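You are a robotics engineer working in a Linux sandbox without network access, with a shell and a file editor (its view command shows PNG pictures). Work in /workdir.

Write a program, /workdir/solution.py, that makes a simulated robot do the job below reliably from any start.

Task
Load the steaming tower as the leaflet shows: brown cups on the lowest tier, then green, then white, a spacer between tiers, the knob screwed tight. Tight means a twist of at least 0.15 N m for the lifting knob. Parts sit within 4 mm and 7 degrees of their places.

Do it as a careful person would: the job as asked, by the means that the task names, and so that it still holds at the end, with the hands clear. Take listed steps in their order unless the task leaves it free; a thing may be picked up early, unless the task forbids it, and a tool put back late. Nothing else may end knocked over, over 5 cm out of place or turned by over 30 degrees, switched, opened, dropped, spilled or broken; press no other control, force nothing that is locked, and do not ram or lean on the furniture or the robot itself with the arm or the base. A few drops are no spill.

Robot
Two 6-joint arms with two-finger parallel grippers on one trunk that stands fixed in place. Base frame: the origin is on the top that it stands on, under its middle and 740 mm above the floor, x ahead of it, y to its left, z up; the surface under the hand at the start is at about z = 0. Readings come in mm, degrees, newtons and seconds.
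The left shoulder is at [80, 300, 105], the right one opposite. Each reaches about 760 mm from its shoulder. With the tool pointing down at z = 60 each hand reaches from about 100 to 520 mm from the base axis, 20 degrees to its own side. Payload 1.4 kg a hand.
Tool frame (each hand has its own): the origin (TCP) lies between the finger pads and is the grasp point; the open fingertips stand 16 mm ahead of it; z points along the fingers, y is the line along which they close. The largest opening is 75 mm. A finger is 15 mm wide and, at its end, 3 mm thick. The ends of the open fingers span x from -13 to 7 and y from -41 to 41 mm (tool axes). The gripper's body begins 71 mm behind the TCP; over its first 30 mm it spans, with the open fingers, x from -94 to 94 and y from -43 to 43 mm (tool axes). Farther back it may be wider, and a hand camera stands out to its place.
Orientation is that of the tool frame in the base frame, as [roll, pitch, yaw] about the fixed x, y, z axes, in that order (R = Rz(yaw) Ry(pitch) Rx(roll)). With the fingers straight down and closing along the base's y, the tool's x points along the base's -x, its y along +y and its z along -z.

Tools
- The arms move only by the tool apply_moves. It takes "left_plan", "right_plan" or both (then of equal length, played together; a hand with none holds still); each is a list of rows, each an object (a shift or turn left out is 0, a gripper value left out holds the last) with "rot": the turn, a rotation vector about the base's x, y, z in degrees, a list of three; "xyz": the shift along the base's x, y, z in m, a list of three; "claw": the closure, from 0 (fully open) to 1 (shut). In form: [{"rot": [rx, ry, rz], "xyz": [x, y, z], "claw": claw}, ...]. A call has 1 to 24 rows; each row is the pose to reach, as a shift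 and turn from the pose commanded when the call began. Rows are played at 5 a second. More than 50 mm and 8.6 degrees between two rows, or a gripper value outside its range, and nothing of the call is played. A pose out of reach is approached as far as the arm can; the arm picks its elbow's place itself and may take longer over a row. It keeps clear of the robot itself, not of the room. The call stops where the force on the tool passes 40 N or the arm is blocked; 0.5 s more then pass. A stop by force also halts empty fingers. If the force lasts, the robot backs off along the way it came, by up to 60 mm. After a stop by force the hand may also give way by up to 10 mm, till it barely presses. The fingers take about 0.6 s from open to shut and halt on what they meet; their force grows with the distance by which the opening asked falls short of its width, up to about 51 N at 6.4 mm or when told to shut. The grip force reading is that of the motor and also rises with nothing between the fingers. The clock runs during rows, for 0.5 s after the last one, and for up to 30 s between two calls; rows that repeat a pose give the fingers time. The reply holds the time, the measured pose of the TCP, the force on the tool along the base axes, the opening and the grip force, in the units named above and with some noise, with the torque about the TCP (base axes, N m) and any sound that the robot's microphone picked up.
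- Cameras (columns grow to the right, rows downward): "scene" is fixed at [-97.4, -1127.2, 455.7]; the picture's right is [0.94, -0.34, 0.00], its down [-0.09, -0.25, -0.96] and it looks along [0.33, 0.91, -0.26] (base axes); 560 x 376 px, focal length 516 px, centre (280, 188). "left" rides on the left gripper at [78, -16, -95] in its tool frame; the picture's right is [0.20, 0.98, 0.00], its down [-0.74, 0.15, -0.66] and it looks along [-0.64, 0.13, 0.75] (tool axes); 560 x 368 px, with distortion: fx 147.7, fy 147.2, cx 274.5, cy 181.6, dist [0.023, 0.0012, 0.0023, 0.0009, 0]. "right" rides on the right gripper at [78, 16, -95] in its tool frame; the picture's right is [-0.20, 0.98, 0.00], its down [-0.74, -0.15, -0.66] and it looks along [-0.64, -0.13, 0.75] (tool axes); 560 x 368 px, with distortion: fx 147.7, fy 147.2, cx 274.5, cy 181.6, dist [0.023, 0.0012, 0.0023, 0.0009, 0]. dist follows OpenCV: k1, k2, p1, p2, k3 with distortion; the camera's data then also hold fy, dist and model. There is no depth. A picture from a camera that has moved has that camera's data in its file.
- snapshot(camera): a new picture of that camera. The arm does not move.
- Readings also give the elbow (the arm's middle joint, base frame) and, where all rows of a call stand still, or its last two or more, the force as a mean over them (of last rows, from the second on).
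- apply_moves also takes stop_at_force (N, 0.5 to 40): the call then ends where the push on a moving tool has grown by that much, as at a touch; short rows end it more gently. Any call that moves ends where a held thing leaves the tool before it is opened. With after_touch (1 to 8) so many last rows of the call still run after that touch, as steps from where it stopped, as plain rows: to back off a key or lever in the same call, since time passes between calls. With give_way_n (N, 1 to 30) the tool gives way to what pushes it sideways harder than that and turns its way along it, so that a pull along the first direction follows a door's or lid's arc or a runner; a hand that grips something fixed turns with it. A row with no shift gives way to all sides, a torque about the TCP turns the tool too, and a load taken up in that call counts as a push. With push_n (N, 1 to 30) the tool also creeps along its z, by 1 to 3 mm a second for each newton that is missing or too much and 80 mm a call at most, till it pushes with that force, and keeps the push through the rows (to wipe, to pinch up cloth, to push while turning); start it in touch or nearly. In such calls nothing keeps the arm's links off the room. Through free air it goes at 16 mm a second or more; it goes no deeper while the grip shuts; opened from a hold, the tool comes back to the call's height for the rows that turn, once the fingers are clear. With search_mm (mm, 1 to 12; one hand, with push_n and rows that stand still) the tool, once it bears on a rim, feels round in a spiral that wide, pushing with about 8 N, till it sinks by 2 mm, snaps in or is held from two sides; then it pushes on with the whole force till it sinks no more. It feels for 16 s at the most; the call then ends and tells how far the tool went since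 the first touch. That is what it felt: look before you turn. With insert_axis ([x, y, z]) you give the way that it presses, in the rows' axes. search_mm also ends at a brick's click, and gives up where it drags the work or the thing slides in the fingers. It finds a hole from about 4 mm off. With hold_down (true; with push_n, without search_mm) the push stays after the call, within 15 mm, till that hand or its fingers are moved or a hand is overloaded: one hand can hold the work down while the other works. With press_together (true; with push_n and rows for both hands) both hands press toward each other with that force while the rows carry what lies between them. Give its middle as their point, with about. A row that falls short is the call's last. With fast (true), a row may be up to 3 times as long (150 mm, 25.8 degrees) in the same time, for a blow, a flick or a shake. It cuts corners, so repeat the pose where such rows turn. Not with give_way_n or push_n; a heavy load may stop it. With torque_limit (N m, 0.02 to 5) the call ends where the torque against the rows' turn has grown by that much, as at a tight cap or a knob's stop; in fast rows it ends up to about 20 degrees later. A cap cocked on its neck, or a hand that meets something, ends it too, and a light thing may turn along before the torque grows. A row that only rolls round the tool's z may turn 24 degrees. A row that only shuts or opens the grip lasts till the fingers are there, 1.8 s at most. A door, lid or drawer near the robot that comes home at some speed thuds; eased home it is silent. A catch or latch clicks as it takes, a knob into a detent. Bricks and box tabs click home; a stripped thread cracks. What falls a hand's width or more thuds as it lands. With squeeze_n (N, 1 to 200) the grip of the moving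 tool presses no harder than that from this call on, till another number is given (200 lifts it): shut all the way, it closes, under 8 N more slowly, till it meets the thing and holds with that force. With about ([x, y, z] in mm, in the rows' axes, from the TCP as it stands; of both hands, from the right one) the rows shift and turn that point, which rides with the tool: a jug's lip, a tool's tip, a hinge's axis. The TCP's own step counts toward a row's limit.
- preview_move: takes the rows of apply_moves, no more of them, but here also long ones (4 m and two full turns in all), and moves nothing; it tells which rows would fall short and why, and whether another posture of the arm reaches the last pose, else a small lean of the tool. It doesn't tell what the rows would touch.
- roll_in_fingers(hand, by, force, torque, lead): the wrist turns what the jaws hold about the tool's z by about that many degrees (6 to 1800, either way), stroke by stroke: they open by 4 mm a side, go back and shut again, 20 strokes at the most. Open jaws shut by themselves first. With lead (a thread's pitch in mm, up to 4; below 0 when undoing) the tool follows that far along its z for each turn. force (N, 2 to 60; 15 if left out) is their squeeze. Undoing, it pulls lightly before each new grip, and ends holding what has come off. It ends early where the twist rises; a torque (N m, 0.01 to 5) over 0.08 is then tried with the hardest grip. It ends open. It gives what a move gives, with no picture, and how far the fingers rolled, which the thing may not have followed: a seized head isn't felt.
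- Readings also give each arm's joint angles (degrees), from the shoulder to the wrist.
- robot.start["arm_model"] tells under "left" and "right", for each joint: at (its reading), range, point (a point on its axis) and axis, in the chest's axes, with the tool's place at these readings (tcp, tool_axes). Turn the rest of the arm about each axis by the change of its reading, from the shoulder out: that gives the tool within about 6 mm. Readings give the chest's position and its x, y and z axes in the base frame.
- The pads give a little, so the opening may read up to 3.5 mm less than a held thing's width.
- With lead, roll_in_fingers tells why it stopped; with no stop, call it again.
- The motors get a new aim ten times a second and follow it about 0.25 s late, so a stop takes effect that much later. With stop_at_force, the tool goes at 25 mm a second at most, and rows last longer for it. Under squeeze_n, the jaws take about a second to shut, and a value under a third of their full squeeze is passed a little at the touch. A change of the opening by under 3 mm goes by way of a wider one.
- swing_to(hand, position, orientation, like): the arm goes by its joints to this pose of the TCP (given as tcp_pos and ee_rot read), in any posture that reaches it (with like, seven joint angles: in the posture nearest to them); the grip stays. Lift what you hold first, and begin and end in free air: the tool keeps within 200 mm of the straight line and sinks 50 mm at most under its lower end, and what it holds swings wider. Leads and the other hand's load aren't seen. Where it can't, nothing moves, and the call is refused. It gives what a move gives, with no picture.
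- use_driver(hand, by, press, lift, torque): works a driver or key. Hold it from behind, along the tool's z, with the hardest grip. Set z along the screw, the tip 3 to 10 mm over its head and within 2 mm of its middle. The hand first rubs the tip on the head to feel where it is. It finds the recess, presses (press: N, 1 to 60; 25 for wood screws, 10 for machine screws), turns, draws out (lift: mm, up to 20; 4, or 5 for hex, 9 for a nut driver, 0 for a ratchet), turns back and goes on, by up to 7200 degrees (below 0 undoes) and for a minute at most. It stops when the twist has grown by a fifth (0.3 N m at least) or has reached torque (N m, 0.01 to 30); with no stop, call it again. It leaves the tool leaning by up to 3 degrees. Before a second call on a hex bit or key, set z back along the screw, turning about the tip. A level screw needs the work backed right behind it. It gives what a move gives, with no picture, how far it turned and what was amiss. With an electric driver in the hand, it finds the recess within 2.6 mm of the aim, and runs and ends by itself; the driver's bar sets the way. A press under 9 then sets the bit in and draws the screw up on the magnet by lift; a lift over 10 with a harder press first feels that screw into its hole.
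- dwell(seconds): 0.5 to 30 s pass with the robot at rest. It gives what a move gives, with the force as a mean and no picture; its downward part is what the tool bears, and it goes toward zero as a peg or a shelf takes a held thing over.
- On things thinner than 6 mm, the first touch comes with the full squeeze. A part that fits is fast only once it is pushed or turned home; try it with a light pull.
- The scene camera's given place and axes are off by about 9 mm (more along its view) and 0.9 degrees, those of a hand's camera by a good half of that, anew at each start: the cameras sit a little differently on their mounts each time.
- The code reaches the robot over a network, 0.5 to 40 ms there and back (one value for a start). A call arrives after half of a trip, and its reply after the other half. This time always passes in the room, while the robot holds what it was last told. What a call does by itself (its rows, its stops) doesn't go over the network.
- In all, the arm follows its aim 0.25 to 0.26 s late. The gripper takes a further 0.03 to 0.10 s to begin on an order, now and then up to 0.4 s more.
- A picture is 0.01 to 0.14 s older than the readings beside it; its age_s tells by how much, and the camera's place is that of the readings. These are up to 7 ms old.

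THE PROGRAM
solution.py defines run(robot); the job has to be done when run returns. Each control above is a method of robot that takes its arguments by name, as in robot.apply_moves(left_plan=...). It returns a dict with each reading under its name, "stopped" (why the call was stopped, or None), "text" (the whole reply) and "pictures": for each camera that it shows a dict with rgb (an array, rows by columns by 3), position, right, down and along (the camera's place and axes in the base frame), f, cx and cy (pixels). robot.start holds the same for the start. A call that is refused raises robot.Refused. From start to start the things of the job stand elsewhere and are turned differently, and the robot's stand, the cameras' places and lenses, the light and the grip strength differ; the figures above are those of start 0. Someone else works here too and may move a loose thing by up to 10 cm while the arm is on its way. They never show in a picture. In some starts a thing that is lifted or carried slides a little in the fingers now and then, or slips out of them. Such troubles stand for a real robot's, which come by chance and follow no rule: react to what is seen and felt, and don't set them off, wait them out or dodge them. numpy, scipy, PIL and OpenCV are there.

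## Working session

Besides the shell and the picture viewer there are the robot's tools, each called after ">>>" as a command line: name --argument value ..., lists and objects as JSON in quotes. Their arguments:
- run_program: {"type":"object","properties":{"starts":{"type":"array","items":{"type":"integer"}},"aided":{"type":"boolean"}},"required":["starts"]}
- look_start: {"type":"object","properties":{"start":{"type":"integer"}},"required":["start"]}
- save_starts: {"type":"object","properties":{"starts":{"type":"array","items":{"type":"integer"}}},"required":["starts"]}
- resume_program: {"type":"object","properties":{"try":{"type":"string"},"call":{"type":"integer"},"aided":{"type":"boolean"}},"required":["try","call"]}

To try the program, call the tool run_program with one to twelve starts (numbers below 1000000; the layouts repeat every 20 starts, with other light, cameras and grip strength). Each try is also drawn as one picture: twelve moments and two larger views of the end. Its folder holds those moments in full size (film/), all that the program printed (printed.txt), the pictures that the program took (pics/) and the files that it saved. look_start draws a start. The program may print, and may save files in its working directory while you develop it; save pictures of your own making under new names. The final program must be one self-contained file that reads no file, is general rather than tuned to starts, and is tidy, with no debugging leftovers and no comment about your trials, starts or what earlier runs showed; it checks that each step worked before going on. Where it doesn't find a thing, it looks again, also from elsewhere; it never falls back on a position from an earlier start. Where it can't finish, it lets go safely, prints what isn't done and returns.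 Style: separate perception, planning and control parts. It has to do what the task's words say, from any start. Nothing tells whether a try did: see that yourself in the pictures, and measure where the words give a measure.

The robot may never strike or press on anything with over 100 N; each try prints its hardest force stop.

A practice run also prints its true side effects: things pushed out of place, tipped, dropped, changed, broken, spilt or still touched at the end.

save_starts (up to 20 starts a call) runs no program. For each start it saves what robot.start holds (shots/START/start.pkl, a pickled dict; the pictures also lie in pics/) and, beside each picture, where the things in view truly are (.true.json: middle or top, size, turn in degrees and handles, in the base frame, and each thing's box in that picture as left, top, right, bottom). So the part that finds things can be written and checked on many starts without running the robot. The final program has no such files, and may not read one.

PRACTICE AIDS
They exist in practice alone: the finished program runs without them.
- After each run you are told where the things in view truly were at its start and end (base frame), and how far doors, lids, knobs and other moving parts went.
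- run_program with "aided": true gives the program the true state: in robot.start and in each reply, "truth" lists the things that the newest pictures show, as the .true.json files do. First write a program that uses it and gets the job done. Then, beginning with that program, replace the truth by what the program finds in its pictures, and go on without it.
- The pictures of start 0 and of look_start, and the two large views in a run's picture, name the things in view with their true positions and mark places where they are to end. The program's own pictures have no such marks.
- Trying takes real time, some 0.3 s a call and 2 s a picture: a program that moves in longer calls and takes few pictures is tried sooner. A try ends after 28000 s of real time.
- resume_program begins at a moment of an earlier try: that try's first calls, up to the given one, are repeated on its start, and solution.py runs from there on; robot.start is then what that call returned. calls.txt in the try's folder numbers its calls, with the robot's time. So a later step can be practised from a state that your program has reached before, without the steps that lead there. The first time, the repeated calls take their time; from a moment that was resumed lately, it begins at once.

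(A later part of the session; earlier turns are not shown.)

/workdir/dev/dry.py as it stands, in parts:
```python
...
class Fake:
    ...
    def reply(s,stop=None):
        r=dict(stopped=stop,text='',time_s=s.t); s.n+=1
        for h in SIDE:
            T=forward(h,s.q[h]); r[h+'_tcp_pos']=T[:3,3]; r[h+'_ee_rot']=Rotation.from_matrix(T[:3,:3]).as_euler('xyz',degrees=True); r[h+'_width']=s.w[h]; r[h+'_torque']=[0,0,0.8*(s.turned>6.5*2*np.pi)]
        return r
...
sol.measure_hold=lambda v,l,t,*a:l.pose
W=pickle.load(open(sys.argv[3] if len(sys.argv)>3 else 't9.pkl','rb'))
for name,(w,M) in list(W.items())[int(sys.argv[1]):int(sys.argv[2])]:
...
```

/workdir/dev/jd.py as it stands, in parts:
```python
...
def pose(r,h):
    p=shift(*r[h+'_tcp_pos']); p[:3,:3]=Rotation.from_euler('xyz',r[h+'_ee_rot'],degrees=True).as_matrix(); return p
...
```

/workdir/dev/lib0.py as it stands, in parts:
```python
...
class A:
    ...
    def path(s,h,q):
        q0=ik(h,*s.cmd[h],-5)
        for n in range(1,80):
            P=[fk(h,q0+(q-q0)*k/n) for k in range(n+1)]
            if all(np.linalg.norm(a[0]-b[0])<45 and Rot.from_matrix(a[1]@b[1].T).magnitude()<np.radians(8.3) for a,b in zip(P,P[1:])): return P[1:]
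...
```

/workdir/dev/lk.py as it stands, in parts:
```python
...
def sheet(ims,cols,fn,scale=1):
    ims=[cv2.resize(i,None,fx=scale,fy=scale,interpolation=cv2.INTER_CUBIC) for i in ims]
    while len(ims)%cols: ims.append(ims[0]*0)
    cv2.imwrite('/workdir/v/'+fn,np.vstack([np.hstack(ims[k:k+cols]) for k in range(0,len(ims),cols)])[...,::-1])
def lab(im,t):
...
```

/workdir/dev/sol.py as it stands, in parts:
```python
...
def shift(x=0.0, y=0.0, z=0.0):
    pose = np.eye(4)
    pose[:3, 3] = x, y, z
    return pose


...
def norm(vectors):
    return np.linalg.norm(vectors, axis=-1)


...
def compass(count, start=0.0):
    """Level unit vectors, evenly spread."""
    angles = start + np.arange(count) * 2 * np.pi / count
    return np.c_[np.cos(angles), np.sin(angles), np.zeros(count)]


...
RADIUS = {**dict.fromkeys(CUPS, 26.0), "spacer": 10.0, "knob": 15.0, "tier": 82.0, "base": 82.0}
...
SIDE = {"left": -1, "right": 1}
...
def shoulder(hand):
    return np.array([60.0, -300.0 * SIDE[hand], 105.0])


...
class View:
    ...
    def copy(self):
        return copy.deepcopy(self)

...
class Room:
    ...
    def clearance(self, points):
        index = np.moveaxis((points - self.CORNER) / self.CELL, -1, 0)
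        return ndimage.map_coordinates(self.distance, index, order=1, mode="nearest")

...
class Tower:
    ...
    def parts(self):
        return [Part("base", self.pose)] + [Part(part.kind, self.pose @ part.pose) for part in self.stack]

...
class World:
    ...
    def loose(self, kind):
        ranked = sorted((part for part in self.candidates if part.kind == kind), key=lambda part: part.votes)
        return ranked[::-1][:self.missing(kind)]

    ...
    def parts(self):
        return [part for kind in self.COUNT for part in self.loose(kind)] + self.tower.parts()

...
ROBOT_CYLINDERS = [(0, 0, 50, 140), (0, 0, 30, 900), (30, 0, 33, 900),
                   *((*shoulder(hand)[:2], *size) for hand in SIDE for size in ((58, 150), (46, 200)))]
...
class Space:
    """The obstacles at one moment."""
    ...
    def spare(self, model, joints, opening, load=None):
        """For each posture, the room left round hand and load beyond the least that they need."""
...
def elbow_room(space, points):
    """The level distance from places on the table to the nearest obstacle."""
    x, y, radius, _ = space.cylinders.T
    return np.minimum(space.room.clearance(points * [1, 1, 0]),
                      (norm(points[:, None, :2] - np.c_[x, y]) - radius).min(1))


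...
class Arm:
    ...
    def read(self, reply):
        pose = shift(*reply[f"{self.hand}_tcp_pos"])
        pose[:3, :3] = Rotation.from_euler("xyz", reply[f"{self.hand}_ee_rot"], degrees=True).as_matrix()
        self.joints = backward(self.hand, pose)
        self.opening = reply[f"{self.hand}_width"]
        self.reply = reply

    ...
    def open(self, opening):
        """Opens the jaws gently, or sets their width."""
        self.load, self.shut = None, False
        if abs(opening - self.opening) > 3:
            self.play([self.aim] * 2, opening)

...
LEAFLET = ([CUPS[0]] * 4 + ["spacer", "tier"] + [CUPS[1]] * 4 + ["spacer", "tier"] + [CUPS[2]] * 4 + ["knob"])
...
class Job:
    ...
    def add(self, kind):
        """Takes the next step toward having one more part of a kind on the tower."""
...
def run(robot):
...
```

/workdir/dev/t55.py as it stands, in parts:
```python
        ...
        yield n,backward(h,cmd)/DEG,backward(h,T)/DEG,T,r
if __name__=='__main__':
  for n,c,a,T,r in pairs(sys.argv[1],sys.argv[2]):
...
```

>>> run_program --starts '[241,242,243,244,245,246,247,248,249,250,251,252]' --aided false

```text
start 241: the program ran to its end; ended at 990 s after 659 calls; force stops 0; side effects: none; picture: runs/022_start241/film.png
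truly, at the start (base frame, mm): tower base middle [303.0, -155.0, 66.0], turned -91.0 degrees; bean cake cup middle [335.0, -467.0, 13.0], turned 145.0 degrees; bean cake cup middle [173.0, -255.0, 13.0], turned -102.0 degrees; bean cake cup middle [501.0, -377.0, 13.0], turned 2.0 degrees; bean cake cup middle [417.0, -382.0, 13.0], turned -121.0 degrees; tier spacer middle [308.0, -8.0, 13.0], turned -63.0 degrees; cup tier middle [437.0, 49.0, 9.0], turned -80.0 degrees; pandan cake cup middle [201.0, -448.0, 13.0], turned 29.0 degrees; pandan cake cup middle [499.0, -297.0, 13.0], turned -27.0 degrees; pandan cake cup middle [329.0, -382.0, 13.0], turned 94.0 degrees; pandan cake cup middle [515.0, -488.0, 13.0], turned 31.0 degrees; tier spacer middle [220.0, -37.0, 13.0], turned -100.0 degrees; cup tier middle [198.0, 160.0, 9.0], turned -97.0 degrees; shrimp cake cup middle [423.0, -468.0, 13.0], turned -71.0 degrees; shrimp cake cup middle [335.0, -297.0, 13.0], turned 51.0 degrees; shrimp cake cup middle [201.0, -342.0, 13.0], turned -96.0 degrees
truly, at the end (base frame, mm): tower base middle [303.0, -156.0, 66.0], turned -99.0 degrees; bean cake cup middle [255.0, -148.0, 20.0], turned -73.0 degrees; bean cake cup middle [310.0, -107.0, 20.0], turned -73.0 degrees; cup tier middle [303.0, -156.0, 110.0], turned -99.0 degrees; pandan cake cup middle [312.0, -106.0, 63.0], turned 103.0 degrees; pandan cake cup middle [255.0, -148.0, 63.0], turned 123.0 degrees; cup tier middle [303.0, -156.0, 67.0], turned 171.0 degrees; shrimp cake cup middle [353.0, -164.0, 106.0], turned -34.0 degrees; shrimp cake cup middle [253.0, -148.0, 106.0], turned -160.0 degrees; shrimp cake cup middle [296.0, -205.0, 106.0], turned -22.0 degrees; shrimp cake cup middle [312.0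, -107.0, 106.0], turned -155.0 degrees; lifting knob middle [303.0, -156.0, 133.0], turned -113.0 degrees; folded orange t-shirt middle [266.0, 605.0, 31.0], turned -89.0 degrees; folded orange t-shirt middle [258.0, 597.0, 10.0], turned -91.0 degrees; end slat middle [333.0, -580.0, 15.0], turned 0.0 degrees; long slat middle [351.0, -634.0, 17.0], turned 1.0 degrees
The tower is loaded and its knob is tight.

start 242: the program ran to its end; ended at 1026 s after 670 calls; force stops 0; side effects: none; picture: runs/022_start242/film.png
truly, at the start (base frame, mm): tower base middle [212.0, -154.0, 66.0], turned 93.0 degrees; bean cake cup middle [335.0, -467.0, 13.0], turned 145.0 degrees; bean cake cup middle [353.0, -199.0, 13.0], turned -99.0 degrees; bean cake cup middle [499.0, -380.0, 13.0], turned 20.0 degrees; bean cake cup middle [417.0, -382.0, 13.0], turned -121.0 degrees; tier spacer middle [254.0, -41.0, 13.0], turned -91.0 degrees; cup tier middle [401.0, -35.0, 9.0], turned -92.0 degrees; pandan cake cup middle [147.0, -453.0, 13.0], turned -25.0 degrees; pandan cake cup middle [499.0, -297.0, 13.0], turned -27.0 degrees; pandan cake cup middle [337.0, -387.0, 13.0], turned 95.0 degrees; pandan cake cup middle [512.0, -508.0, 13.0], turned 87.0 degrees; tier spacer middle [180.0, 33.0, 13.0], turned -82.0 degrees; cup tier middle [423.0, 208.0, 9.0], turned 31.0 degrees; shrimp cake cup middle [428.0, -493.0, 13.0], turned -56.0 degrees; shrimp cake cup middle [252.0, -291.0, 13.0], turned 31.0 degrees; shrimp cake cup middle [159.0, -365.0, 13.0], turned -72.0 degrees
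truly, at the end (base frame, mm): tower base middle [161.0, -114.0, 66.0], turned 90.0 degrees; bean cake cup middle [111.0, -115.0, 20.0], turned 170.0 degrees; bean cake cup middle [161.0, -63.0, 20.0], turned -38.0 degrees; cup tier middle [161.0, -114.0, 67.0], turned 0.0 degrees; pandan cake cup middle [160.0, -165.0, 63.0], turned 118.0 degrees; pandan cake cup middle [160.0, -64.0, 63.0], turned 130.0 degrees; pandan cake cup middle [110.0, -114.0, 63.0], turned 131.0 degrees; pandan cake cup middle [209.0, -114.0, 63.0], turned -87.0 degrees; cup tier middle [161.0, -114.0, 110.0], turned -90.0 degrees; shrimp cake cup middle [111.0, -115.0, 106.0], turned 26.0 degrees; shrimp cake cup middle [210.0, -114.0, 106.0], turned 84.0 degrees; shrimp cake cup middle [160.0, -65.0, 106.0], turned 73.0 degrees; shrimp cake cup middle [161.0, -164.0, 106.0], turned -136.0 degrees; lifting knob middle [161.0, -114.0, 133.0], turned -68.0 degrees; end slat middle [333.0, -580.0, 15.0], turned 0.0 degrees; long slat middle [351.0, -634.0, 17.0], turned 1.0 degrees
The tower is loaded and its knob is tight.

start 243: the program ran to its end; ended at 1117 s after 739 calls; force stops 0; side effects: none; picture: runs/022_start243/film.png
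truly, at the start (base frame, mm): tower base middle [322.0, -53.0, 66.0], turned -89.0 degrees; bean cake cup middle [335.0, -367.0, 13.0], turned 145.0 degrees; bean cake cup middle [190.0, -188.0, 13.0], turned -107.0 degrees; bean cake cup middle [499.0, -280.0, 13.0], turned 20.0 degrees; bean cake cup middle [417.0, -282.0, 13.0], turned -121.0 degrees; tier spacer middle [216.0, 72.0, 13.0], turned -56.0 degrees; cup tier middle [408.0, 151.0, 9.0], turned -73.0 degrees; pandan cake cup middle [149.0, -346.0, 13.0], turned -9.0 degrees; pandan cake cup middle [499.0, -197.0, 13.0], turned -27.0 degrees; pandan cake cup middle [335.0, -280.0, 13.0], turned 98.0 degrees; pandan cake cup middle [532.0, -390.0, 13.0], turned 44.0 degrees; tier spacer middle [258.0, 148.0, 13.0], turned -55.0 degrees; cup tier middle [293.0, 367.0, 9.0], turned 2.0 degrees; shrimp cake cup middle [424.0, -400.0, 13.0], turned -98.0 degrees; shrimp cake cup middle [335.0, -197.0, 13.0], turned 51.0 degrees; shrimp cake cup middle [245.0, -304.0, 13.0], turned -44.0 degrees
truly, at the end (base frame, mm): tower base middle [321.0, -54.0, 66.0], turned -92.0 degrees; cup tier middle [321.0, -54.0, 110.0], turned -2.0 degrees; pandan cake cup middle [370.0, -54.0, 63.0], turned 5.0 degrees; pandan cake cup middle [322.0, -3.0, 63.0], turned 150.0 degrees; pandan cake cup middle [270.0, -53.0, 63.0], turned -167.0 degrees; cup tier middle [321.0, -54.0, 67.0], turned -91.0 degrees; shrimp cake cup middle [318.0, -105.0, 106.0], turned -40.0 degrees; shrimp cake cup middle [372.0, -57.0, 106.0], turned 27.0 degrees; shrimp cake cup middle [271.0, -54.0, 106.0], turned 6.0 degrees; shrimp cake cup middle [324.0, -5.0, 106.0], turned 130.0 degrees; lifting knob middle [321.0, -54.0, 133.0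], turned -138.0 degrees; end slat middle [333.0, -480.0, 15.0], turned 0.0 degrees; long slat middle [351.0, -534.0, 17.0], turned 1.0 degrees; long slat middle [347.0, -582.0, 17.0], turned 0.0 degrees; long slat middle [343.0, -630.0, 17.0], turned -1.0 degrees; folded orange t-shirt middle [266.0, 705.0, 31.0], turned -89.0 degrees
Step 10: the hand does not get to its place.
The tower is loaded and its knob is tight.

start 244: the program ran to its end; ended at 1189 s after 747 calls; force stops 0; side effects: none; picture: runs/022_start244/film.png
truly, at the start (base frame, mm): tower base middle [331.0, -53.0, 66.0], turned -93.0 degrees; bean cake cup middle [335.0, -367.0, 13.0], turned 145.0 degrees; bean cake cup middle [143.0, -109.0, 13.0], turned -54.0 degrees; bean cake cup middle [508.0, -284.0, 13.0], turned 7.0 degrees; bean cake cup middle [423.0, -283.0, 13.0], turned -113.0 degrees; tier spacer middle [206.0, 73.0, 13.0], turned -64.0 degrees; cup tier middle [380.0, 152.0, 9.0], turned -101.0 degrees; pandan cake cup middle [166.0, -354.0, 13.0], turned -8.0 degrees; pandan cake cup middle [499.0, -197.0, 13.0], turned -27.0 degrees; pandan cake cup middle [338.0, -280.0, 13.0], turned 99.0 degrees; pandan cake cup middle [588.0, -354.0, 13.0], turned 84.0 degrees; tier spacer middle [138.0, 98.0, 13.0], turned -103.0 degrees; cup tier middle [299.0, 384.0, 9.0], turned -139.0 degrees; shrimp cake cup middle [484.0, -383.0, 13.0], turned -89.0 degrees; shrimp cake cup middle [296.0, -194.0, 13.0], turned 60.0 degrees; shrimp cake cup middle [201.0, -200.0, 13.0], turned -66.0 degrees
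truly, at the end (base frame, mm): tower base middle [397.0, -16.0, 66.0], turned -95.0 degrees; bean cake cup middle [400.0, 34.0, 20.0], turned 69.0 degrees; bean cake cup middle [346.0, -13.0, 20.0], turned -4.0 degrees; cup tier middle [397.0, -16.0, 67.0], turned -94.0 degrees; pandan cake cup middle [400.0, 32.0, 63.0], turned -148.0 degrees; pandan cake cup middle [392.0, -66.0, 63.0], turned 21.0 degrees; pandan cake cup middle [347.0, -13.0, 63.0], turned -138.0 degrees; tier spacer middle [397.0, -16.0, 89.0], turned -141.0 degrees; cup tier middle [396.0, -16.0, 110.0], turned 174.0 degrees; shrimp cake cup middle [392.0, -65.0, 106.0], turned 17.0 degrees; shrimp cake cup middle [445.0, -21.0, 106.0], turned -154.0 degrees; shrimp cake cup middle [401.0, 32.0, 106.0], turned 56.0 degrees; shrimp cake cup middle [346.0, -11.0, 106.0], turned -24.0 degrees; lifting knob middle [397.0, -16.0, 133.0], turned 93.0 degrees; end slat middle [333.0, -480.0, 15.0], turned 0.0 degrees; long slat middle [351.0, -534.0, 17.0], turned 1.0 degrees
The tower is loaded and its knob is tight.

start 245: the program ran to its end; ended at 1064 s after 687 calls; force stops 0; side effects: none; picture: runs/022_start245/film.png
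truly, at the start (base frame, mm): tower base middle [329.0, 152.0, 66.0], turned -87.0 degrees; bean cake cup middle [335.0, -204.0, 13.0], turned 153.0 degrees; bean cake cup middle [142.0, 51.0, 13.0], turned -118.0 degrees; bean cake cup middle [514.0, -86.0, 13.0], turned 166.0 degrees; bean cake cup middle [417.0, -82.0, 13.0], turned -121.0 degrees; cup tier middle [438.0, 350.0, 9.0], turned -78.0 degrees; pandan cake cup middle [135.0, -175.0, 13.0], turned 15.0 degrees; pandan cake cup middle [499.0, 3.0, 13.0], turned -27.0 degrees; pandan cake cup middle [336.0, -84.0, 13.0], turned 96.0 degrees; pandan cake cup middle [502.0, -195.0, 13.0], turned 66.0 degrees; tier spacer middle [297.0, 292.0, 13.0], turned -99.0 degrees; cup tier middle [206.0, 516.0, 9.0], turned -107.0 degrees; shrimp cake cup middle [417.0, -165.0, 13.0], turned -74.0 degrees; shrimp cake cup middle [336.0, 5.0, 13.0], turned -21.0 degrees; shrimp cake cup middle [132.0, -68.0, 13.0], turned -69.0 degrees; shrimp cake cup middle [416.0, 0.0, 13.0], turned 170.0 degrees
truly, at the end (base frame, mm): tower base middle [328.0, 153.0, 66.0], turned -94.0 degrees; cup tier middle [328.0, 153.0, 110.0], turned -94.0 degrees; pandan cake cup middle [278.0, 158.0, 63.0], turned -19.0 degrees; cup tier middle [328.0, 153.0, 67.0], turned 175.0 degrees; shrimp cake cup middle [324.0, 104.0, 106.0], turned 117.0 degrees; shrimp cake cup middle [379.0, 148.0, 106.0], turned -11.0 degrees; shrimp cake cup middle [278.0, 157.0, 106.0], turned -111.0 degrees; shrimp cake cup middle [332.0, 202.0, 106.0], turned -74.0 degrees; lifting knob middle [328.0, 153.0, 133.0], turned -49.0 degrees; long slat middle [343.0, -430.0, 17.0], turned -1.0 degrees; long slat middle [347.0, -382.0, 17.0], turned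 0.0 degrees; mould board middle [333.0, -600.0, 13.0], turned -90.0 degrees; long slat middle [351.0, -334.0, 17.0], turned 1.0 degrees; end slat middle [333.0, -280.0, 15.0], turned 0.0 degrees; cross slat middle [328.0, -770.0, 15.0], turned 1.0 degrees; cross slat middle [325.0, -816.0, 15.0], turned 0.0 degrees
The tower is loaded and its knob is tight.

start 246: the program ran to its end; ended at 1076 s after 697 calls; force stops 0; side effects: none; picture: runs/022_start246/film.png
truly, at the start (base frame, mm): tower base middle [183.0, 142.0, 66.0], turned 88.0 degrees; bean cake cup middle [335.0, -167.0, 13.0], turned 145.0 degrees; bean cake cup middle [219.0, 11.0, 13.0], turned -83.0 degrees; bean cake cup middle [499.0, -80.0, 13.0], turned 20.0 degrees; bean cake cup middle [417.0, -82.0, 13.0], turned -121.0 degrees; tier spacer middle [248.0, 270.0, 13.0], turned 74.0 degrees; cup tier middle [394.0, 301.0, 9.0], turned -70.0 degrees; pandan cake cup middle [194.0, -168.0, 13.0], turned -9.0 degrees; pandan cake cup middle [499.0, 3.0, 13.0], turned -27.0 degrees; pandan cake cup middle [335.0, -79.0, 13.0], turned 99.0 degrees; pandan cake cup middle [540.0, -202.0, 13.0], turned -168.0 degrees; tier spacer middle [203.0, 256.0, 13.0], turned -115.0 degrees; cup tier middle [211.0, 519.0, 9.0], turned -123.0 degrees; shrimp cake cup middle [430.0, -201.0, 13.0], turned -58.0 degrees; shrimp cake cup middle [369.0, 85.0, 13.0], turned 74.0 degrees; shrimp cake cup middle [215.0, -71.0, 13.0], turned -23.0 degrees
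truly, at the end (base frame, mm): tower base middle [183.0, 141.0, 66.0], turned 87.0 degrees; bean cake cup middle [180.0, 92.0, 20.0], turned 89.0 degrees; bean cake cup middle [134.0, 145.0, 20.0], turned -147.0 degrees; cup tier middle [183.0, 142.0, 67.0], turned -93.0 degrees; pandan cake cup middle [133.0, 146.0, 63.0], turned -73.0 degrees; pandan cake cup middle [179.0, 92.0, 63.0], turned -88.0 degrees; cup tier middle [183.0, 141.0, 110.0], turned 178.0 degrees; shrimp cake cup middle [182.0, 92.0, 106.0], turned -119.0 degrees; shrimp cake cup middle [184.0, 190.0, 106.0], turned 72.0 degrees; shrimp cake cup middle [133.0, 143.0, 106.0], turned -9.0 degrees; shrimp cake cup middle [232.0, 141.0, 106.0], turned 66.0 degrees; lifting knob middle [183.0, 141.0, 133.0], turned 169.0 degrees; long slat middle [343.0, -430.0, 17.0], turned -1.0 degrees; long slat middle [347.0, -382.0, 17.0], turned 0.0 degrees; mould board middle [333.0, -600.0, 13.0], turned -90.0 degrees; long slat middle [351.0, -334.0, 17.0], turned 1.0 degrees
The tower is loaded and its knob is tight.

start 247: the program ran to its end; ended at 1149 s after 749 calls; force stops 0; side effects: none; picture: runs/022_start247/film.png
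truly, at the start (base frame, mm): tower base middle [351.0, -160.0, 66.0], turned -89.0 degrees; bean cake cup middle [335.0, -467.0, 13.0], turned 145.0 degrees; bean cake cup middle [202.0, -238.0, 13.0], turned -98.0 degrees; bean cake cup middle [499.0, -380.0, 13.0], turned 20.0 degrees; bean cake cup middle [417.0, -382.0, 13.0], turned -121.0 degrees; tier spacer middle [186.0, -71.0, 13.0], turned -68.0 degrees; cup tier middle [433.0, 49.0, 9.0], turned -82.0 degrees; pandan cake cup middle [246.0, -500.0, 13.0], turned -29.0 degrees; pandan cake cup middle [499.0, -297.0, 13.0], turned -27.0 degrees; pandan cake cup middle [337.0, -378.0, 13.0], turned 89.0 degrees; pandan cake cup middle [595.0, -425.0, 13.0], turned 50.0 degrees; tier spacer middle [225.0, -17.0, 13.0], turned -99.0 degrees; cup tier middle [267.0, 172.0, 9.0], turned -141.0 degrees; shrimp cake cup middle [508.0, -461.0, 13.0], turned -86.0 degrees; shrimp cake cup middle [335.0, -297.0, 13.0], turned 51.0 degrees; shrimp cake cup middle [202.0, -320.0, 13.0], turned -38.0 degrees
truly, at the end (base frame, mm): tower base middle [350.0, -160.0, 66.0], turned -90.0 degrees; bean cake cup middle [350.0, -111.0, 20.0], turned -148.0 degrees; bean cake cup middle [300.0, -160.0, 20.0], turned -115.0 degrees; cup tier middle [350.0, -160.0, 67.0], turned -91.0 degrees; pandan cake cup middle [350.0, -110.0, 63.0], turned 55.0 degrees; pandan cake cup middle [299.0, -159.0, 63.0], turned -176.0 degrees; cup tier middle [350.0, -160.0, 110.0], turned -180.0 degrees; shrimp cake cup middle [401.0, -160.0, 106.0], turned 48.0 degrees; shrimp cake cup middle [352.0, -210.0, 106.0], turned 111.0 degrees; shrimp cake cup middle [350.0, -111.0, 106.0], turned 36.0 degrees; shrimp cake cup middle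 [300.0, -159.0, 106.0], turned -138.0 degrees; lifting knob middle [350.0, -160.0, 133.0], turned 157.0 degrees; folded orange t-shirt middle [266.0, 605.0, 31.0], turned -89.0 degrees; folded orange t-shirt middle [258.0, 597.0, 10.0], turned -91.0 degrees; end slat middle [333.0, -580.0, 15.0], turned 0.0 degrees; long slat middle [351.0, -634.0, 17.0], turned 1.0 degrees
Step 2: the brown cup is not where it was.
Step 7: the green cup has left the fingers.
Step 12: the tier has left the fingers.
The tower is loaded and its knob is tight.

start 248: the program ran to its end; ended at 1122 s after 726 calls; force stops 0; side effects: none; picture: runs/022_start248/film.png
truly, at the start (base frame, mm): tower base middle [284.0, 146.0, 66.0], turned -90.0 degrees; bean cake cup middle [334.0, -173.0, 13.0], turned 146.0 degrees; bean cake cup middle [201.0, 11.0, 13.0], turned -97.0 degrees; bean cake cup middle [525.0, -90.0, 13.0], turned 7.0 degrees; bean cake cup middle [417.0, -82.0, 13.0], turned -121.0 degrees; tier spacer middle [288.0, 316.0, 13.0], turned -100.0 degrees; cup tier middle [443.0, 342.0, 9.0], turned -85.0 degrees; pandan cake cup middle [235.0, -167.0, 13.0], turned -1.0 degrees; pandan cake cup middle [500.0, -7.0, 13.0], turned -12.0 degrees; pandan cake cup middle [335.0, -80.0, 13.0], turned 98.0 degrees; pandan cake cup middle [566.0, -195.0, 13.0], turned 150.0 degrees; tier spacer middle [154.0, 206.0, 13.0], turned 165.0 degrees; cup tier middle [193.0, 510.0, 9.0], turned -79.0 degrees; shrimp cake cup middle [459.0, -164.0, 13.0], turned -100.0 degrees; shrimp cake cup middle [335.0, 3.0, 13.0], turned 51.0 degrees; shrimp cake cup middle [218.0, -81.0, 13.0], turned -48.0 degrees
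truly, at the end (base frame, mm): tower base middle [284.0, 146.0, 66.0], turned -90.0 degrees; bean cake cup middle [234.0, 146.0, 20.0], turned -57.0 degrees; bean cake cup middle [283.0, 95.0, 20.0], turned -135.0 degrees; cup tier middle [284.0, 145.0, 67.0], turned -90.0 degrees; pandan cake cup middle [234.0, 147.0, 63.0], turned -148.0 degrees; pandan cake cup middle [283.0, 96.0, 63.0], turned -157.0 degrees; cup tier middle [284.0, 146.0, 110.0], turned 178.0 degrees; shrimp cake cup middle [282.0, 95.0, 106.0], turned -94.0 degrees; shrimp cake cup middle [287.0, 196.0, 106.0], turned 42.0 degrees; shrimp cake cup middle [234.0, 148.0, 106.0], turned -20.0 degrees; shrimp cake cup middle [335.0, 144.0, 106.0], turned 87.0 degrees; lifting knob middle [284.0, 146.0, 133.0], turned -117.0 degrees; long slat middle [343.0, -430.0, 17.0], turned -1.0 degrees; long slat middle [347.0, -382.0, 17.0], turned 0.0 degrees; mould board middle [333.0, -600.0, 13.0], turned -90.0 degrees; long slat middle [351.0, -334.0, 17.0], turned 1.0 degrees
Step 3: the brown cup is not seen on its seat.
Step 10: no clear way was found.
The tower is loaded and its knob is tight.

start 249: the program ran to its end; ended at 1085 s after 694 calls; force stops 0; side effects: none; picture: runs/022_start249/film.png
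truly, at the start (base frame, mm): tower base middle [300.0, 138.0, 66.0], turned -89.0 degrees; bean cake cup middle [334.0, -186.0, 13.0], turned 117.0 degrees; bean cake cup middle [253.0, 5.0, 13.0], turned -90.0 degrees; bean cake cup middle [519.0, -84.0, 13.0], turned 2.0 degrees; bean cake cup middle [417.0, -82.0, 13.0], turned -121.0 degrees; tier spacer middle [159.0, 218.0, 13.0], turned -95.0 degrees; cup tier middle [430.0, 341.0, 9.0], turned -80.0 degrees; pandan cake cup middle [236.0, -194.0, 13.0], turned 23.0 degrees; pandan cake cup middle [443.0, 86.0, 13.0], turned 4.0 degrees; pandan cake cup middle [338.0, -98.0, 13.0], turned 93.0 degrees; pandan cake cup middle [555.0, -175.0, 13.0], turned 54.0 degrees; tier spacer middle [215.0, 293.0, 13.0], turned -62.0 degrees; cup tier middle [200.0, 475.0, 9.0], turned -139.0 degrees; shrimp cake cup middle [438.0, -198.0, 13.0], turned -81.0 degrees; shrimp cake cup middle [335.0, 3.0, 13.0], turned 51.0 degrees; shrimp cake cup middle [236.0, -73.0, 13.0], turned -173.0 degrees
truly, at the end (base frame, mm): tower base middle [299.0, 138.0, 66.0], turned -89.0 degrees; bean cake cup middle [299.0, 87.0, 20.0], turned 36.0 degrees; bean cake cup middle [248.0, 137.0, 20.0], turned 48.0 degrees; cup tier middle [300.0, 138.0, 67.0], turned -88.0 degrees; pandan cake cup middle [301.0, 89.0, 63.0], turned -64.0 degrees; pandan cake cup middle [249.0, 137.0, 63.0], turned 108.0 degrees; cup tier middle [299.0, 138.0, 110.0], turned -178.0 degrees; shrimp cake cup middle [300.0, 89.0, 106.0], turned 18.0 degrees; shrimp cake cup middle [349.0, 140.0, 106.0], turned 52.0 degrees; shrimp cake cup middle [299.0, 187.0, 106.0], turned -141.0 degrees; shrimp cake cup middle [250.0, 137.0, 106.0], turned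 -55.0 degrees; lifting knob middle [299.0, 138.0, 133.0], turned -31.0 degrees; long slat middle [343.0, -430.0, 17.0], turned -1.0 degrees; long slat middle [347.0, -382.0, 17.0], turned 0.0 degrees; mould board middle [333.0, -600.0, 13.0], turned -90.0 degrees; long slat middle [351.0, -334.0, 17.0], turned 1.0 degrees
The tower is loaded and its knob is tight.

start 250: the program ran to its end; ended at 1088 s after 728 calls; force stops 0; side effects: none; picture: runs/022_start250/film.png
truly, at the start (base frame, mm): tower base middle [247.0, -51.0, 66.0], turned -1.0 degrees; bean cake cup middle [334.0, -385.0, 13.0], turned 129.0 degrees; bean cake cup middle [220.0, -183.0, 13.0], turned -90.0 degrees; bean cake cup middle [538.0, -294.0, 13.0], turned 25.0 degrees; bean cake cup middle [446.0, -282.0, 13.0], turned -113.0 degrees; tier spacer middle [378.0, -57.0, 13.0], turned -107.0 degrees; cup tier middle [438.0, 150.0, 9.0], turned -78.0 degrees; pandan cake cup middle [230.0, -397.0, 13.0], turned -21.0 degrees; pandan cake cup middle [499.0, -197.0, 13.0], turned -27.0 degrees; pandan cake cup middle [351.0, -283.0, 13.0], turned 92.0 degrees; pandan cake cup middle [539.0, -412.0, 13.0], turned -157.0 degrees; tier spacer middle [232.0, 121.0, 13.0], turned -104.0 degrees; cup tier middle [234.0, 308.0, 9.0], turned -112.0 degrees; shrimp cake cup middle [429.0, -393.0, 13.0], turned -84.0 degrees; shrimp cake cup middle [300.0, -192.0, 13.0], turned 53.0 degrees; shrimp cake cup middle [179.0, -302.0, 13.0], turned -50.0 degrees
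truly, at the end (base frame, mm): tower base middle [247.0, -52.0, 66.0], turned -1.0 degrees; bean cake cup middle [197.0, -51.0, 20.0], turned -90.0 degrees; bean cake cup middle [247.0, -2.0, 20.0], turned -77.0 degrees; cup tier middle [246.0, -52.0, 67.0], turned -90.0 degrees; pandan cake cup middle [295.0, -52.0, 63.0], turned -116.0 degrees; pandan cake cup middle [246.0, -3.0, 63.0], turned 143.0 degrees; pandan cake cup middle [195.0, -52.0, 63.0], turned -15.0 degrees; cup tier middle [247.0, -52.0, 110.0], turned -91.0 degrees; shrimp cake cup middle [248.0, -3.0, 106.0], turned -17.0 degrees; shrimp cake cup middle [246.0, -102.0, 106.0], turned 104.0 degrees; shrimp cake cup middle [297.0, -52.0, 106.0], turned 54.0 degrees; shrimp cake cup middle [195.0, -51.0, 106.0], turned -143.0 degrees; lifting knob middle [247.0, -52.0, 133.0], turned -167.0 degrees; end slat middle [333.0, -480.0, 15.0], turned 0.0 degrees; long slat middle [351.0, -534.0, 17.0], turned 1.0 degrees; long slat middle [347.0, -582.0, 17.0], turned 0.0 degrees
The tower is loaded and its knob is tight.

start 251: the program ran to its end; ended at 1067 s after 707 calls; force stops 0; side effects: none; picture: runs/022_start251/film.png
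truly, at the start (base frame, mm): tower base middle [300.0, 5.0, 66.0], turned -91.0 degrees; bean cake cup middle [334.0, -324.0, 13.0], turned 149.0 degrees; bean cake cup middle [166.0, -79.0, 13.0], turned -57.0 degrees; bean cake cup middle [506.0, -238.0, 13.0], turned 8.0 degrees; bean cake cup middle [417.0, -232.0, 13.0], turned -121.0 degrees; tier spacer middle [135.0, 13.0, 13.0], turned -59.0 degrees; cup tier middle [438.0, 200.0, 9.0], turned -78.0 degrees; pandan cake cup middle [225.0, -353.0, 13.0], turned -10.0 degrees; pandan cake cup middle [499.0, -147.0, 13.0], turned -27.0 degrees; pandan cake cup middle [335.0, -230.0, 13.0], turned 98.0 degrees; pandan cake cup middle [504.0, -333.0, 13.0], turned 73.0 degrees; cup tier middle [234.0, 338.0, 9.0], turned -98.0 degrees; shrimp cake cup middle [417.0, -315.0, 13.0], turned -74.0 degrees; shrimp cake cup middle [302.0, -152.0, 13.0], turned 80.0 degrees; shrimp cake cup middle [169.0, -247.0, 13.0], turned -20.0 degrees; shrimp cake cup middle [387.0, -140.0, 13.0], turned -161.0 degrees
truly, at the end (base frame, mm): tower base middle [300.0, 5.0, 66.0], turned -91.0 degrees; bean cake cup middle [299.0, 55.0, 20.0], turned 53.0 degrees; bean cake cup middle [249.0, 5.0, 20.0], turned -10.0 degrees; cup tier middle [300.0, 5.0, 67.0], turned -91.0 degrees; pandan cake cup middle [248.0, 5.0, 63.0], turned 41.0 degrees; pandan cake cup middle [301.0, 55.0, 63.0], turned -12.0 degrees; pandan cake cup middle [300.0, -45.0, 63.0], turned 157.0 degrees; cup tier middle [299.0, 4.0, 110.0], turned -92.0 degrees; shrimp cake cup middle [250.0, 6.0, 106.0], turned -24.0 degrees; shrimp cake cup middle [350.0, 2.0, 106.0], turned 34.0 degrees; shrimp cake cup middle [298.0, -46.0, 106.0], turned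 38.0 degrees; shrimp cake cup middle [302.0, 54.0, 106.0], turned 114.0 degrees; lifting knob middle [300.0, 5.0, 133.0], turned -91.0 degrees; end slat middle [333.0, -430.0, 15.0], turned 0.0 degrees; long slat middle [351.0, -484.0, 17.0], turned 1.0 degrees; long slat middle [347.0, -532.0, 17.0], turned 0.0 degrees
The tower is loaded and its knob is tight.

start 252: the program ran to its end; ended at 1156 s after 751 calls; force stops 0; side effects: none; picture: runs/022_start252/film.png
truly, at the start (base frame, mm): tower base middle [313.0, 150.0, 66.0], turned -90.0 degrees; bean cake cup middle [335.0, -167.0, 13.0], turned 145.0 degrees; bean cake cup middle [137.0, 94.0, 13.0], turned -90.0 degrees; bean cake cup middle [499.0, -80.0, 13.0], turned 20.0 degrees; bean cake cup middle [417.0, -82.0, 13.0], turned -121.0 degrees; tier spacer middle [218.0, 260.0, 13.0], turned -109.0 degrees; cup tier middle [437.0, 352.0, 9.0], turned -80.0 degrees; pandan cake cup middle [132.0, -166.0, 13.0], turned 3.0 degrees; pandan cake cup middle [499.0, 3.0, 13.0], turned -27.0 degrees; pandan cake cup middle [335.0, -80.0, 13.0], turned 98.0 degrees; pandan cake cup middle [503.0, -170.0, 13.0], turned -21.0 degrees; tier spacer middle [304.0, 311.0, 13.0], turned -65.0 degrees; cup tier middle [287.0, 513.0, 9.0], turned -98.0 degrees; shrimp cake cup middle [422.0, -184.0, 13.0], turned -88.0 degrees; shrimp cake cup middle [315.0, 7.0, 13.0], turned 44.0 degrees; shrimp cake cup middle [186.0, 15.0, 13.0], turned -12.0 degrees
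truly, at the end (base frame, mm): tower base middle [313.0, 150.0, 66.0], turned -90.0 degrees; bean cake cup middle [263.0, 150.0, 20.0], turned -51.0 degrees; bean cake cup middle [312.0, 100.0, 20.0], turned 157.0 degrees; cup tier middle [312.0, 149.0, 110.0], turned 179.0 degrees; pandan cake cup middle [264.0, 150.0, 63.0], turned 2.0 degrees; pandan cake cup middle [313.0, 101.0, 63.0], turned 9.0 degrees; cup tier middle [312.0, 149.0, 67.0], turned 179.0 degrees; shrimp cake cup middle [312.0, 99.0, 106.0], turned 66.0 degrees; shrimp cake cup middle [313.0, 199.0, 106.0], turned 58.0 degrees; shrimp cake cup middle [363.0, 148.0, 106.0], turned 25.0 degrees; shrimp cake cup middle [263.0, 151.0, 106.0], turned -56.0 degrees; lifting knob middle [313.0, 150.0, 133.0], turned 175.0 degrees; long slat middle [343.0, -430.0, 17.0], turned -1.0 degrees; long slat middle [347.0, -382.0, 17.0], turned 0.0 degrees; mould board middle [333.0, -600.0, 13.0], turned -90.0 degrees; long slat middle [351.0, -334.0, 17.0], turned 1.0 degrees
Step 6: the tier has left the fingers.
Step 7: the green cup is not where it was.
The tower is loaded and its knob is tight.
```

View /workdir/runs/022_start247/film.png

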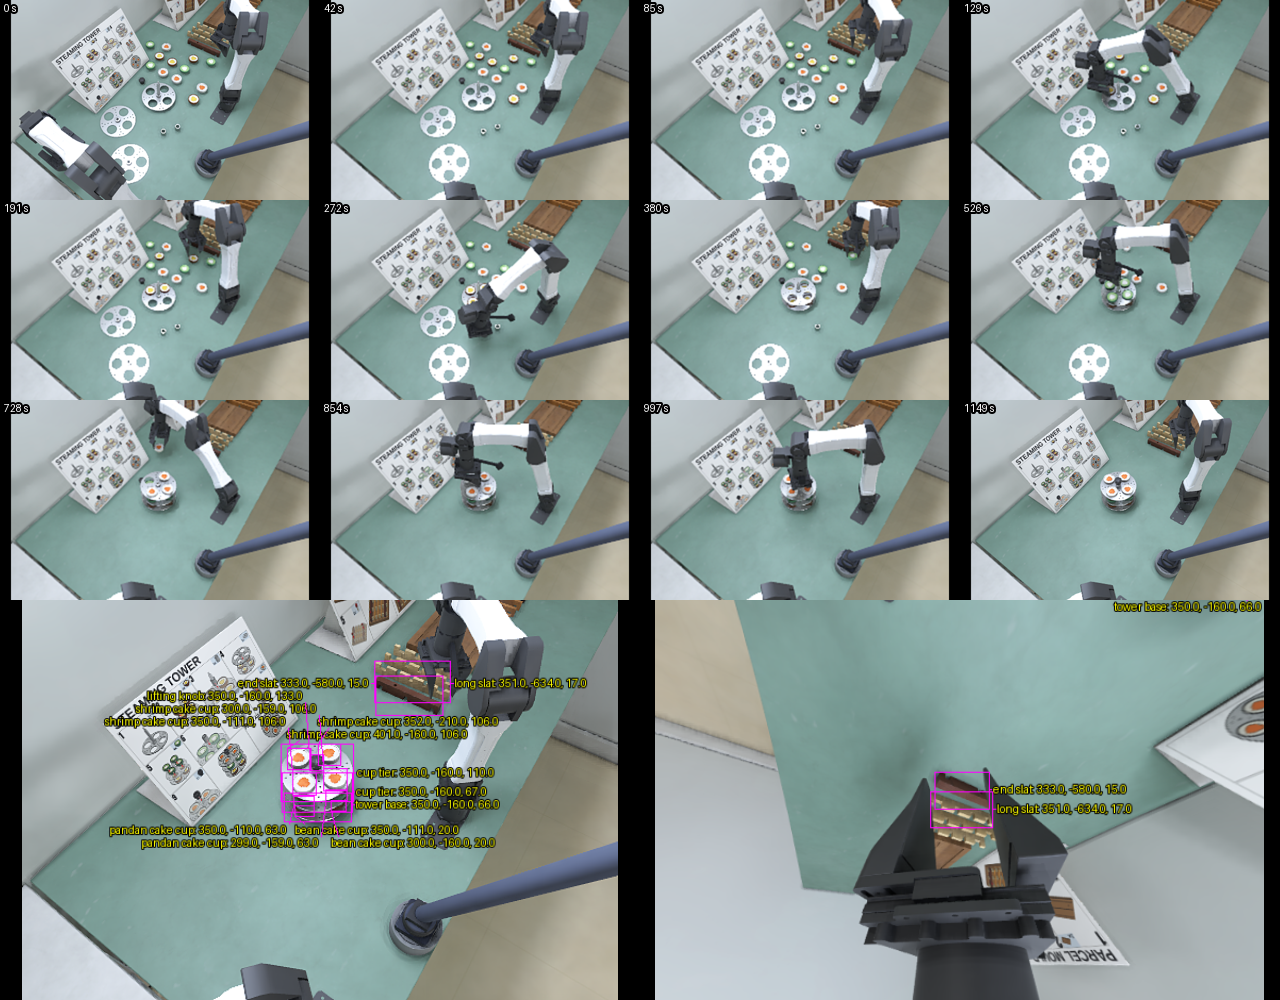

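```bash
cd /workdir/dev; cat dry2.out; ls ../runs/022_start244 ../runs/022_start244/film; head -5 ../runs/022_start244/calls.txt; ls ../runs/022_start244/pics | head -8
```

```text
100 [234.4  51.7] [207.5 107.2]
Step 10: a pose is out of reach.
Step 10: no clear way was found.
Step 10: no clear way was found.
Step 10: no clear way was found.
Step 10: no clear way was found.
Step 10: no clear way was found.
The tower is loaded and its knob is tight.
100 17 sim 959 knob 372 calls 530 cpu 159
101 [ 307.5 -151.6] [ 247.2 -131.8]
The tower is loaded and its knob is tight.
101 17 sim 756 knob 371 calls 429 cpu 164
102 [ 211.  -156.5] [ 145.6 -101.8]
The tower is loaded and its knob is tight.
102 17 sim 798 knob 373 calls 438 cpu 78
103 [322.6 -53.9] [384.3 -71.6]
The tower is loaded and its knob is tight.
103 17 sim 819 knob 400 calls 464 cpu 59
104 [330.9 -52.8] [271.8 -14.2]
Step 10: no clear way was found.
The tower is loaded and its knob is tight.
104 17 sim 816 knob 379 calls 465 cpu 69
105 [329.9 152.5] [266.2 176.9]
The tower is loaded and its knob is tight.
105 17 sim 836 knob 369 calls 443 cpu 122
106 [184.  142.2] [106.6 101. ]
Step 8: no clear way was found.
Step 8: no clear way was found.
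Step 8: no clear way was found.
The tower is loaded and its knob is tight.
106 17 sim 887 knob 381 calls 493 cpu 140
107 [ 348.1 -163.5] [320.6 -96.4]
The tower is loaded and its knob is tight.
107 17 sim 777 knob 371 calls 435 cpu 48
108 [284.7 146.2] [366.4 121.7]
The tower is loaded and its knob is tight.
108 17 sim 902 knob 389 calls 503 cpu 66
109 [300.3 138.6] [359.6 166. ]
The tower is loaded and its knob is tight.
109 17 sim 870 knob 367 calls 477 cpu 65
110 [247.8 -50.5] [165.7 -74.8]
Step 4: no brown cup is within reach.
Step 4: no brown cup is within reach.
Step 4: no brown cup is within reach.
Step 4: no brown cup is within reach.
Step 4: no brown cup is within reach.
Step 4: no brown cup is within reach.
Step 4: no brown cup is within reach.
Step 4: no brown cup is within reach.
Step 4: no brown cup is within reach.
Step 4: no brown cup is within reach.
Not done: put on a brown cup, put on a spacer, put on a tier, put on a green cup, put on a green cup, put on a green cup, put on a green cup, put on a spacer, put on a tier, put on a white cup, put on a white cup, put on a white cup, put on a white cup, put on a knob, tighten the knob.
110 3 sim 79 knob 4 calls 52 cpu 38
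111 [300.7   4.3] [332.4  63.1]
The tower is loaded and its knob is tight.
111 17 sim 822 knob 387 calls 462 cpu 48
112 [362.7 215.5] [313.5 153.8]
The tower is loaded and its knob is tight.
112 17 sim 833 knob 373 calls 460 cpu 54
113 [238.6  43.8] [175.5  21.8]
The tower is loaded and its knob is tight.
113 17 sim 775 knob 353 calls 424 cpu 91
114 [321.3  42.8] [323.4 113.9]
The tower is loaded and its knob is tight.
114 17 sim 826 knob 373 calls 453 cpu 48
116 [308.3 -46.9] [355.4  -9.4]
The tower is loaded and its knob is tight.
116 17 sim 827 knob 389 calls 458 cpu 47
117 [313.5 -48.2] [342.7   7.2]
The tower is loaded and its knob is tight.
117 17 sim 827 knob 379 calls 459 cpu 46
118 [337.9 -54. ] [243.1 -46.6]
Step 11: no spacer is within reach.
Step 11: no spacer is within reach.
Step 11: no spacer is within reach.
Step 11: no spacer is within reach.
Step 11: no spacer is within reach.
Step 11: no spacer is within reach.
Step 11: no spacer is within reach.
Step 11: no spacer is within reach.
Step 11: no spacer is within reach.
Step 11: no spacer is within reach.
Not done: put on a spacer, put on a tier, put on a white cup, put on a white cup, put on a white cup, put on a white cup, put on a knob, tighten the knob.
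118 10 sim 287 knob 8 calls 156 cpu 55
119 [228.3 -56.3] [166. -77.]
The tower is loaded and its knob is tight.
119 17 sim 765 knob 371 calls 437 cpu 45
../runs/022_start244:
calls.txt
film
film.png
pics
printed.txt
solution.py

../runs/022_start244/film:
00_0s.png
01_41s.png
02_82s.png
03_150s.png
04_218s.png
05_308s.png
06_380s.png
07_530s.png
08_730s.png
09_907s.png
10_1061s.png
11_1189s.png
1 0.9 s swing_to
2 6.0 s apply_moves
3 6.0 s snapshot
4 8.3 s apply_moves
5 8.3 s snapshot
000_left.json
000_left.png
000_right.json
000_right.png
000_scene.json
000_scene.png
004_left.json
004_left.png
```

```bash
cd /workdir/dev; cat > dry3.py <<'E'
"""Stress dry run: tower (and a few parts) moved at random steps. usage: dry3.py seed... ; layout = seed%20"""
import sys,io,contextlib,os
src=open('dry.py').read().split("W=pickle.load")[0].replace('6.5*2*np.pi','1.2*2*np.pi'); exec(src)
W=list(pickle.load(open('w20.pkl','rb')).values()); add0=Job.add; os.makedirs('fails',exist_ok=True)
def slide(job,rng,part):
    w=job.world; holder=w.tower if part is None else part; old=holder.pose; holder.pose=shift(5000)@old; sp=Space(w); holder.pose=old
    R_=82 if part is None else RADIUS[part.kind]
    for _ in range(300):
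        d=compass(1,rng.uniform(0,7))[0]*rng.uniform(55,100); p=old[:3,3]+d
        if elbow_room(sp,p[None])[0]>R_+5 and p[0]>125 and min(norm((p-shoulder(h))[:2]) for h in SIDE)<560:
            holder.pose=shift(*d)@old
            if Space(w).spare(job.active.model,job.active.joints[None],job.active.opening)[0]>0: return
            holder.pose=old
def go(seed):
    w,M=copy.deepcopy(W[seed%20]); R=Fake(); t0=time.time(); rng=np.random.default_rng(seed)
    when=rng.choice([0,0,0,1,2,4,6,8,10,12]); parts=set(rng.choice(17,3)); done=set()
    def survey(job):
        R.job=job; job.world=w; job.models=M
        for h in SIDE: job.arms[h].model=M[h]
    def add2(job,kind):
        R.kind=kind; n=len(w.tower.stack)
        if n not in done:
            done.add(n)
            if n==when: slide(job,rng,None)
            if n in parts: slide(job,rng,rng.choice(w.loose(kind)))
        for p in w.candidates: p.votes=max(p.votes,3)
        state=pickle.dumps((job.world.tower,job.world.candidates,job.failed,{h:a.joints for h,a in job.arms.items()},job.active.hand))
        try: return add0(job,kind)
        except Hitch:
            if not os.path.exists('fails/%d_%d.pkl'%(seed,n+1)): open('fails/%d_%d.pkl'%(seed,n+1),'wb').write(state)
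            raise
    Job.survey=survey; Job.add=add2
    for p in w.candidates: p.seen_along=0.
    out=io.StringIO()
    with contextlib.redirect_stdout(out):
        try: run(R)
        except Exception: print(traceback.format_exc(limit=-3))
    msgs=collections.Counter(l for l in out.getvalue().split('\n') if l and not l.startswith(('The tower is','Not done')))
    print(seed,'OK ' if w.tower.tight else 'FAIL',w.tower.pose[:2,3],'at',when,'sim %.0f cpu %.0f'%(R.t,time.time()-t0),dict(msgs),flush=True)
def load(name):
    tower,cands,failed,joints,hand=pickle.load(open('fails/%s.pkl'%name,'rb')); w,M=copy.deepcopy(W[int(name.split('_')[0])%20]); w.tower,w.candidates=tower,cands
    return w,M,failed,joints,hand
def draw(w,fn,extra=()):
    s=0.8; px=lambda p:(int((650-p[1])*s),int((680-p[0])*s))
    g=np.dstack(np.meshgrid(680-np.arange(int(760*s))/s,650-np.arange(int(1300*s))/s,indexing='ij')+[np.zeros((int(760*s),int(1300*s)))]) if 0 else np.stack([*np.meshgrid(680-np.arange(int(760*s))/s,650-np.arange(int(1300*s))/s,indexing='ij'),np.zeros((int(760*s),int(1300*s)))],-1)
    im=np.full(g.shape,255,np.uint8)
    for z,c in ((0,210),(50,170),(100,130),(200,80)): im[w.room.clearance(g+[0,0,z])<0]=c
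    for x,y,r,t in ROBOT_CYLINDERS: cv2.circle(im,px((x,y)),int(r*s),(0,0,0),1)
    col={'brown cup':(20,70,140),'green cup':(0,170,0),'white cup':(0,150,255),'spacer':(255,0,0),'knob':(0,0,0)}
    for p in w.parts(): cv2.circle(im,px(p.pose[:2,3]),int(RADIUS[p.kind]*s),col.get(p.kind,(200,0,200)),2)
    if fn: cv2.imwrite('/workdir/v/'+fn,im)
    return im
if __name__=='__main__':
    for a in sys.argv[1:]:
        for seed in (range(*map(int,a.split(':'))) if ':' in a else [int(a)]):
            if seed%20!=15: go(seed)
E
export OMP_NUM_THREADS=1 OPENBLAS_NUM_THREADS=1; (nohup python dry3.py 0:60:2 > d3a.out 2>&1 &); (nohup python dry3.py 1:60:2 > d3b.out 2>&1 &); sleep 570; cat d3a.out d3b.out
```

```text
0 OK  [265.8 140.1] at 10 sim 532 cpu 58 {}
2 OK  [ 286.7 -116.3] at 10 sim 474 cpu 41 {}
4 OK  [380.8 -22.2] at 8 sim 510 cpu 45 {}
6 OK  [271.2 175.2] at 2 sim 568 cpu 51 {}
8 OK  [270.3 207.8] at 8 sim 613 cpu 59 {}
10 OK  [190.    6.1] at 8 sim 509 cpu 74 {}
12 OK  [359.  300.6] at 6 sim 682 cpu 74 {}
14 OK  [318.8 127. ] at 0 sim 574 cpu 55 {}
16 OK  [248.1 -40.5] at 4 sim 513 cpu 44 {}
18 OK  [406.7 -65.7] at 10 sim 525 cpu 48 {}
1 OK  [ 264.7 -188.1] at 2 sim 443 cpu 39 {}
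3 OK  [256.5 -87.9] at 10 sim 519 cpu 43 {}
5 OK  [248.5 126.4] at 6 sim 568 cpu 54 {}
7 OK  [ 312.8 -106. ] at 12 sim 478 cpu 39 {}
9 OK  [244.2 124.1] at 2 sim 562 cpu 78 {}
11 OK  [354.3  33.1] at 0 sim 542 cpu 47 {}
13 OK  [216.4  -6.6] at 10 sim 542 cpu 49 {}
17 OK  [233.3 -55.6] at 8 sim 519 cpu 42 {}
19 OK  [148.8 -33.9] at 4 sim 527 cpu 74 {}
21 OK  [ 248.4 -141. ] at 1 sim 461 cpu 39 {}
23 OK  [253.9 -37.4] at 0 sim 509 cpu 43 {}
```

```bash
sleep 575; cd /workdir/dev; cat d3a.out d3b.out | wc -l
```

```text
42
```

```bash
sleep 575; cd /workdir/dev; cat d3a.out d3b.out | wc -l;  cat d3a.out d3b.out | grep -v "{}"
```

```text
56
24 FAIL [389.  -62.5] at 1 sim 440 cpu 64 {'Step 17: no knob is within reach.': 10}
28 FAIL [350.3 170.2] at 6 sim 531 cpu 84 {'Step 17: no knob is within reach.': 10}
34 FAIL [333.7 112.8] at 0 sim 514 cpu 76 {'Step 17: no knob is within reach.': 10}
54 FAIL [342.  100.7] at 1 sim 487 cpu 77 {'Step 17: no knob is within reach.': 10}
56 FAIL [229.7 -95.8] at 1 sim 285 cpu 55 {'Step 11: no spacer is within reach.': 10}
37 FAIL [361.9 -16.4] at 0 sim 455 cpu 69 {'Step 17: no knob is within reach.': 10}
43 FAIL [390.1 -56.6] at 4 sim 409 cpu 65 {'Step 17: no knob is within reach.': 10}
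45 FAIL [410.5 118.2] at 12 sim 527 cpu 73 {'Step 17: no knob is within reach.': 10}
```

```bash
cd /workdir/dev; cat > t59.py <<'E'
from dry3 import *
ims=[]
for n in sys.argv[1:]:
    w,M,failed,joints,hand=load(n); im=draw(w,None)[:, 160:880]; cv2.putText(im,n,(5,20),0,0.7,(0,0,255)) if im.flags.c_contiguous else None; ims.append(cv2.putText(np.ascontiguousarray(im),n,(5,20),0,0.7,(0,0,255)))
    kind=LEAFLET[len(w.tower.stack)]
    print(n,[(p.pose[:2,3],round(norm((p.pose-w.tower.pose)[:2,3])-82-RADIUS[kind])) for p in w.loose(kind)])
while len(ims)%4: ims.append(ims[0]*0)
cv2.imwrite('/workdir/v/a.png',cv2.resize(np.vstack([np.hstack(ims[k:k+4]) for k in range(0,len(ims),4)]),None,fx=.55,fy=.55,interpolation=cv2.INTER_AREA))
E
python t59.py 24_17 28_17 34_17 54_17 56_11 37_17 43_17 45_17
```

```text
24_17 [(array([489.1, -85.2]), 6)]
28_17 [(array([466.6, 190.4]), 21)]
34_17 [(array([441.7, 122.4]), 11)]
54_17 [(array([441.7, 122.4]), 5)]
56_11 [(array([135.3, -66.5]), 7)]
37_17 [(array([465.6, -12.2]), 7)]
43_17 [(array([498.3,  -8.1]), 22)]
45_17 [(array([494.3, 185.6]), 11)]
```

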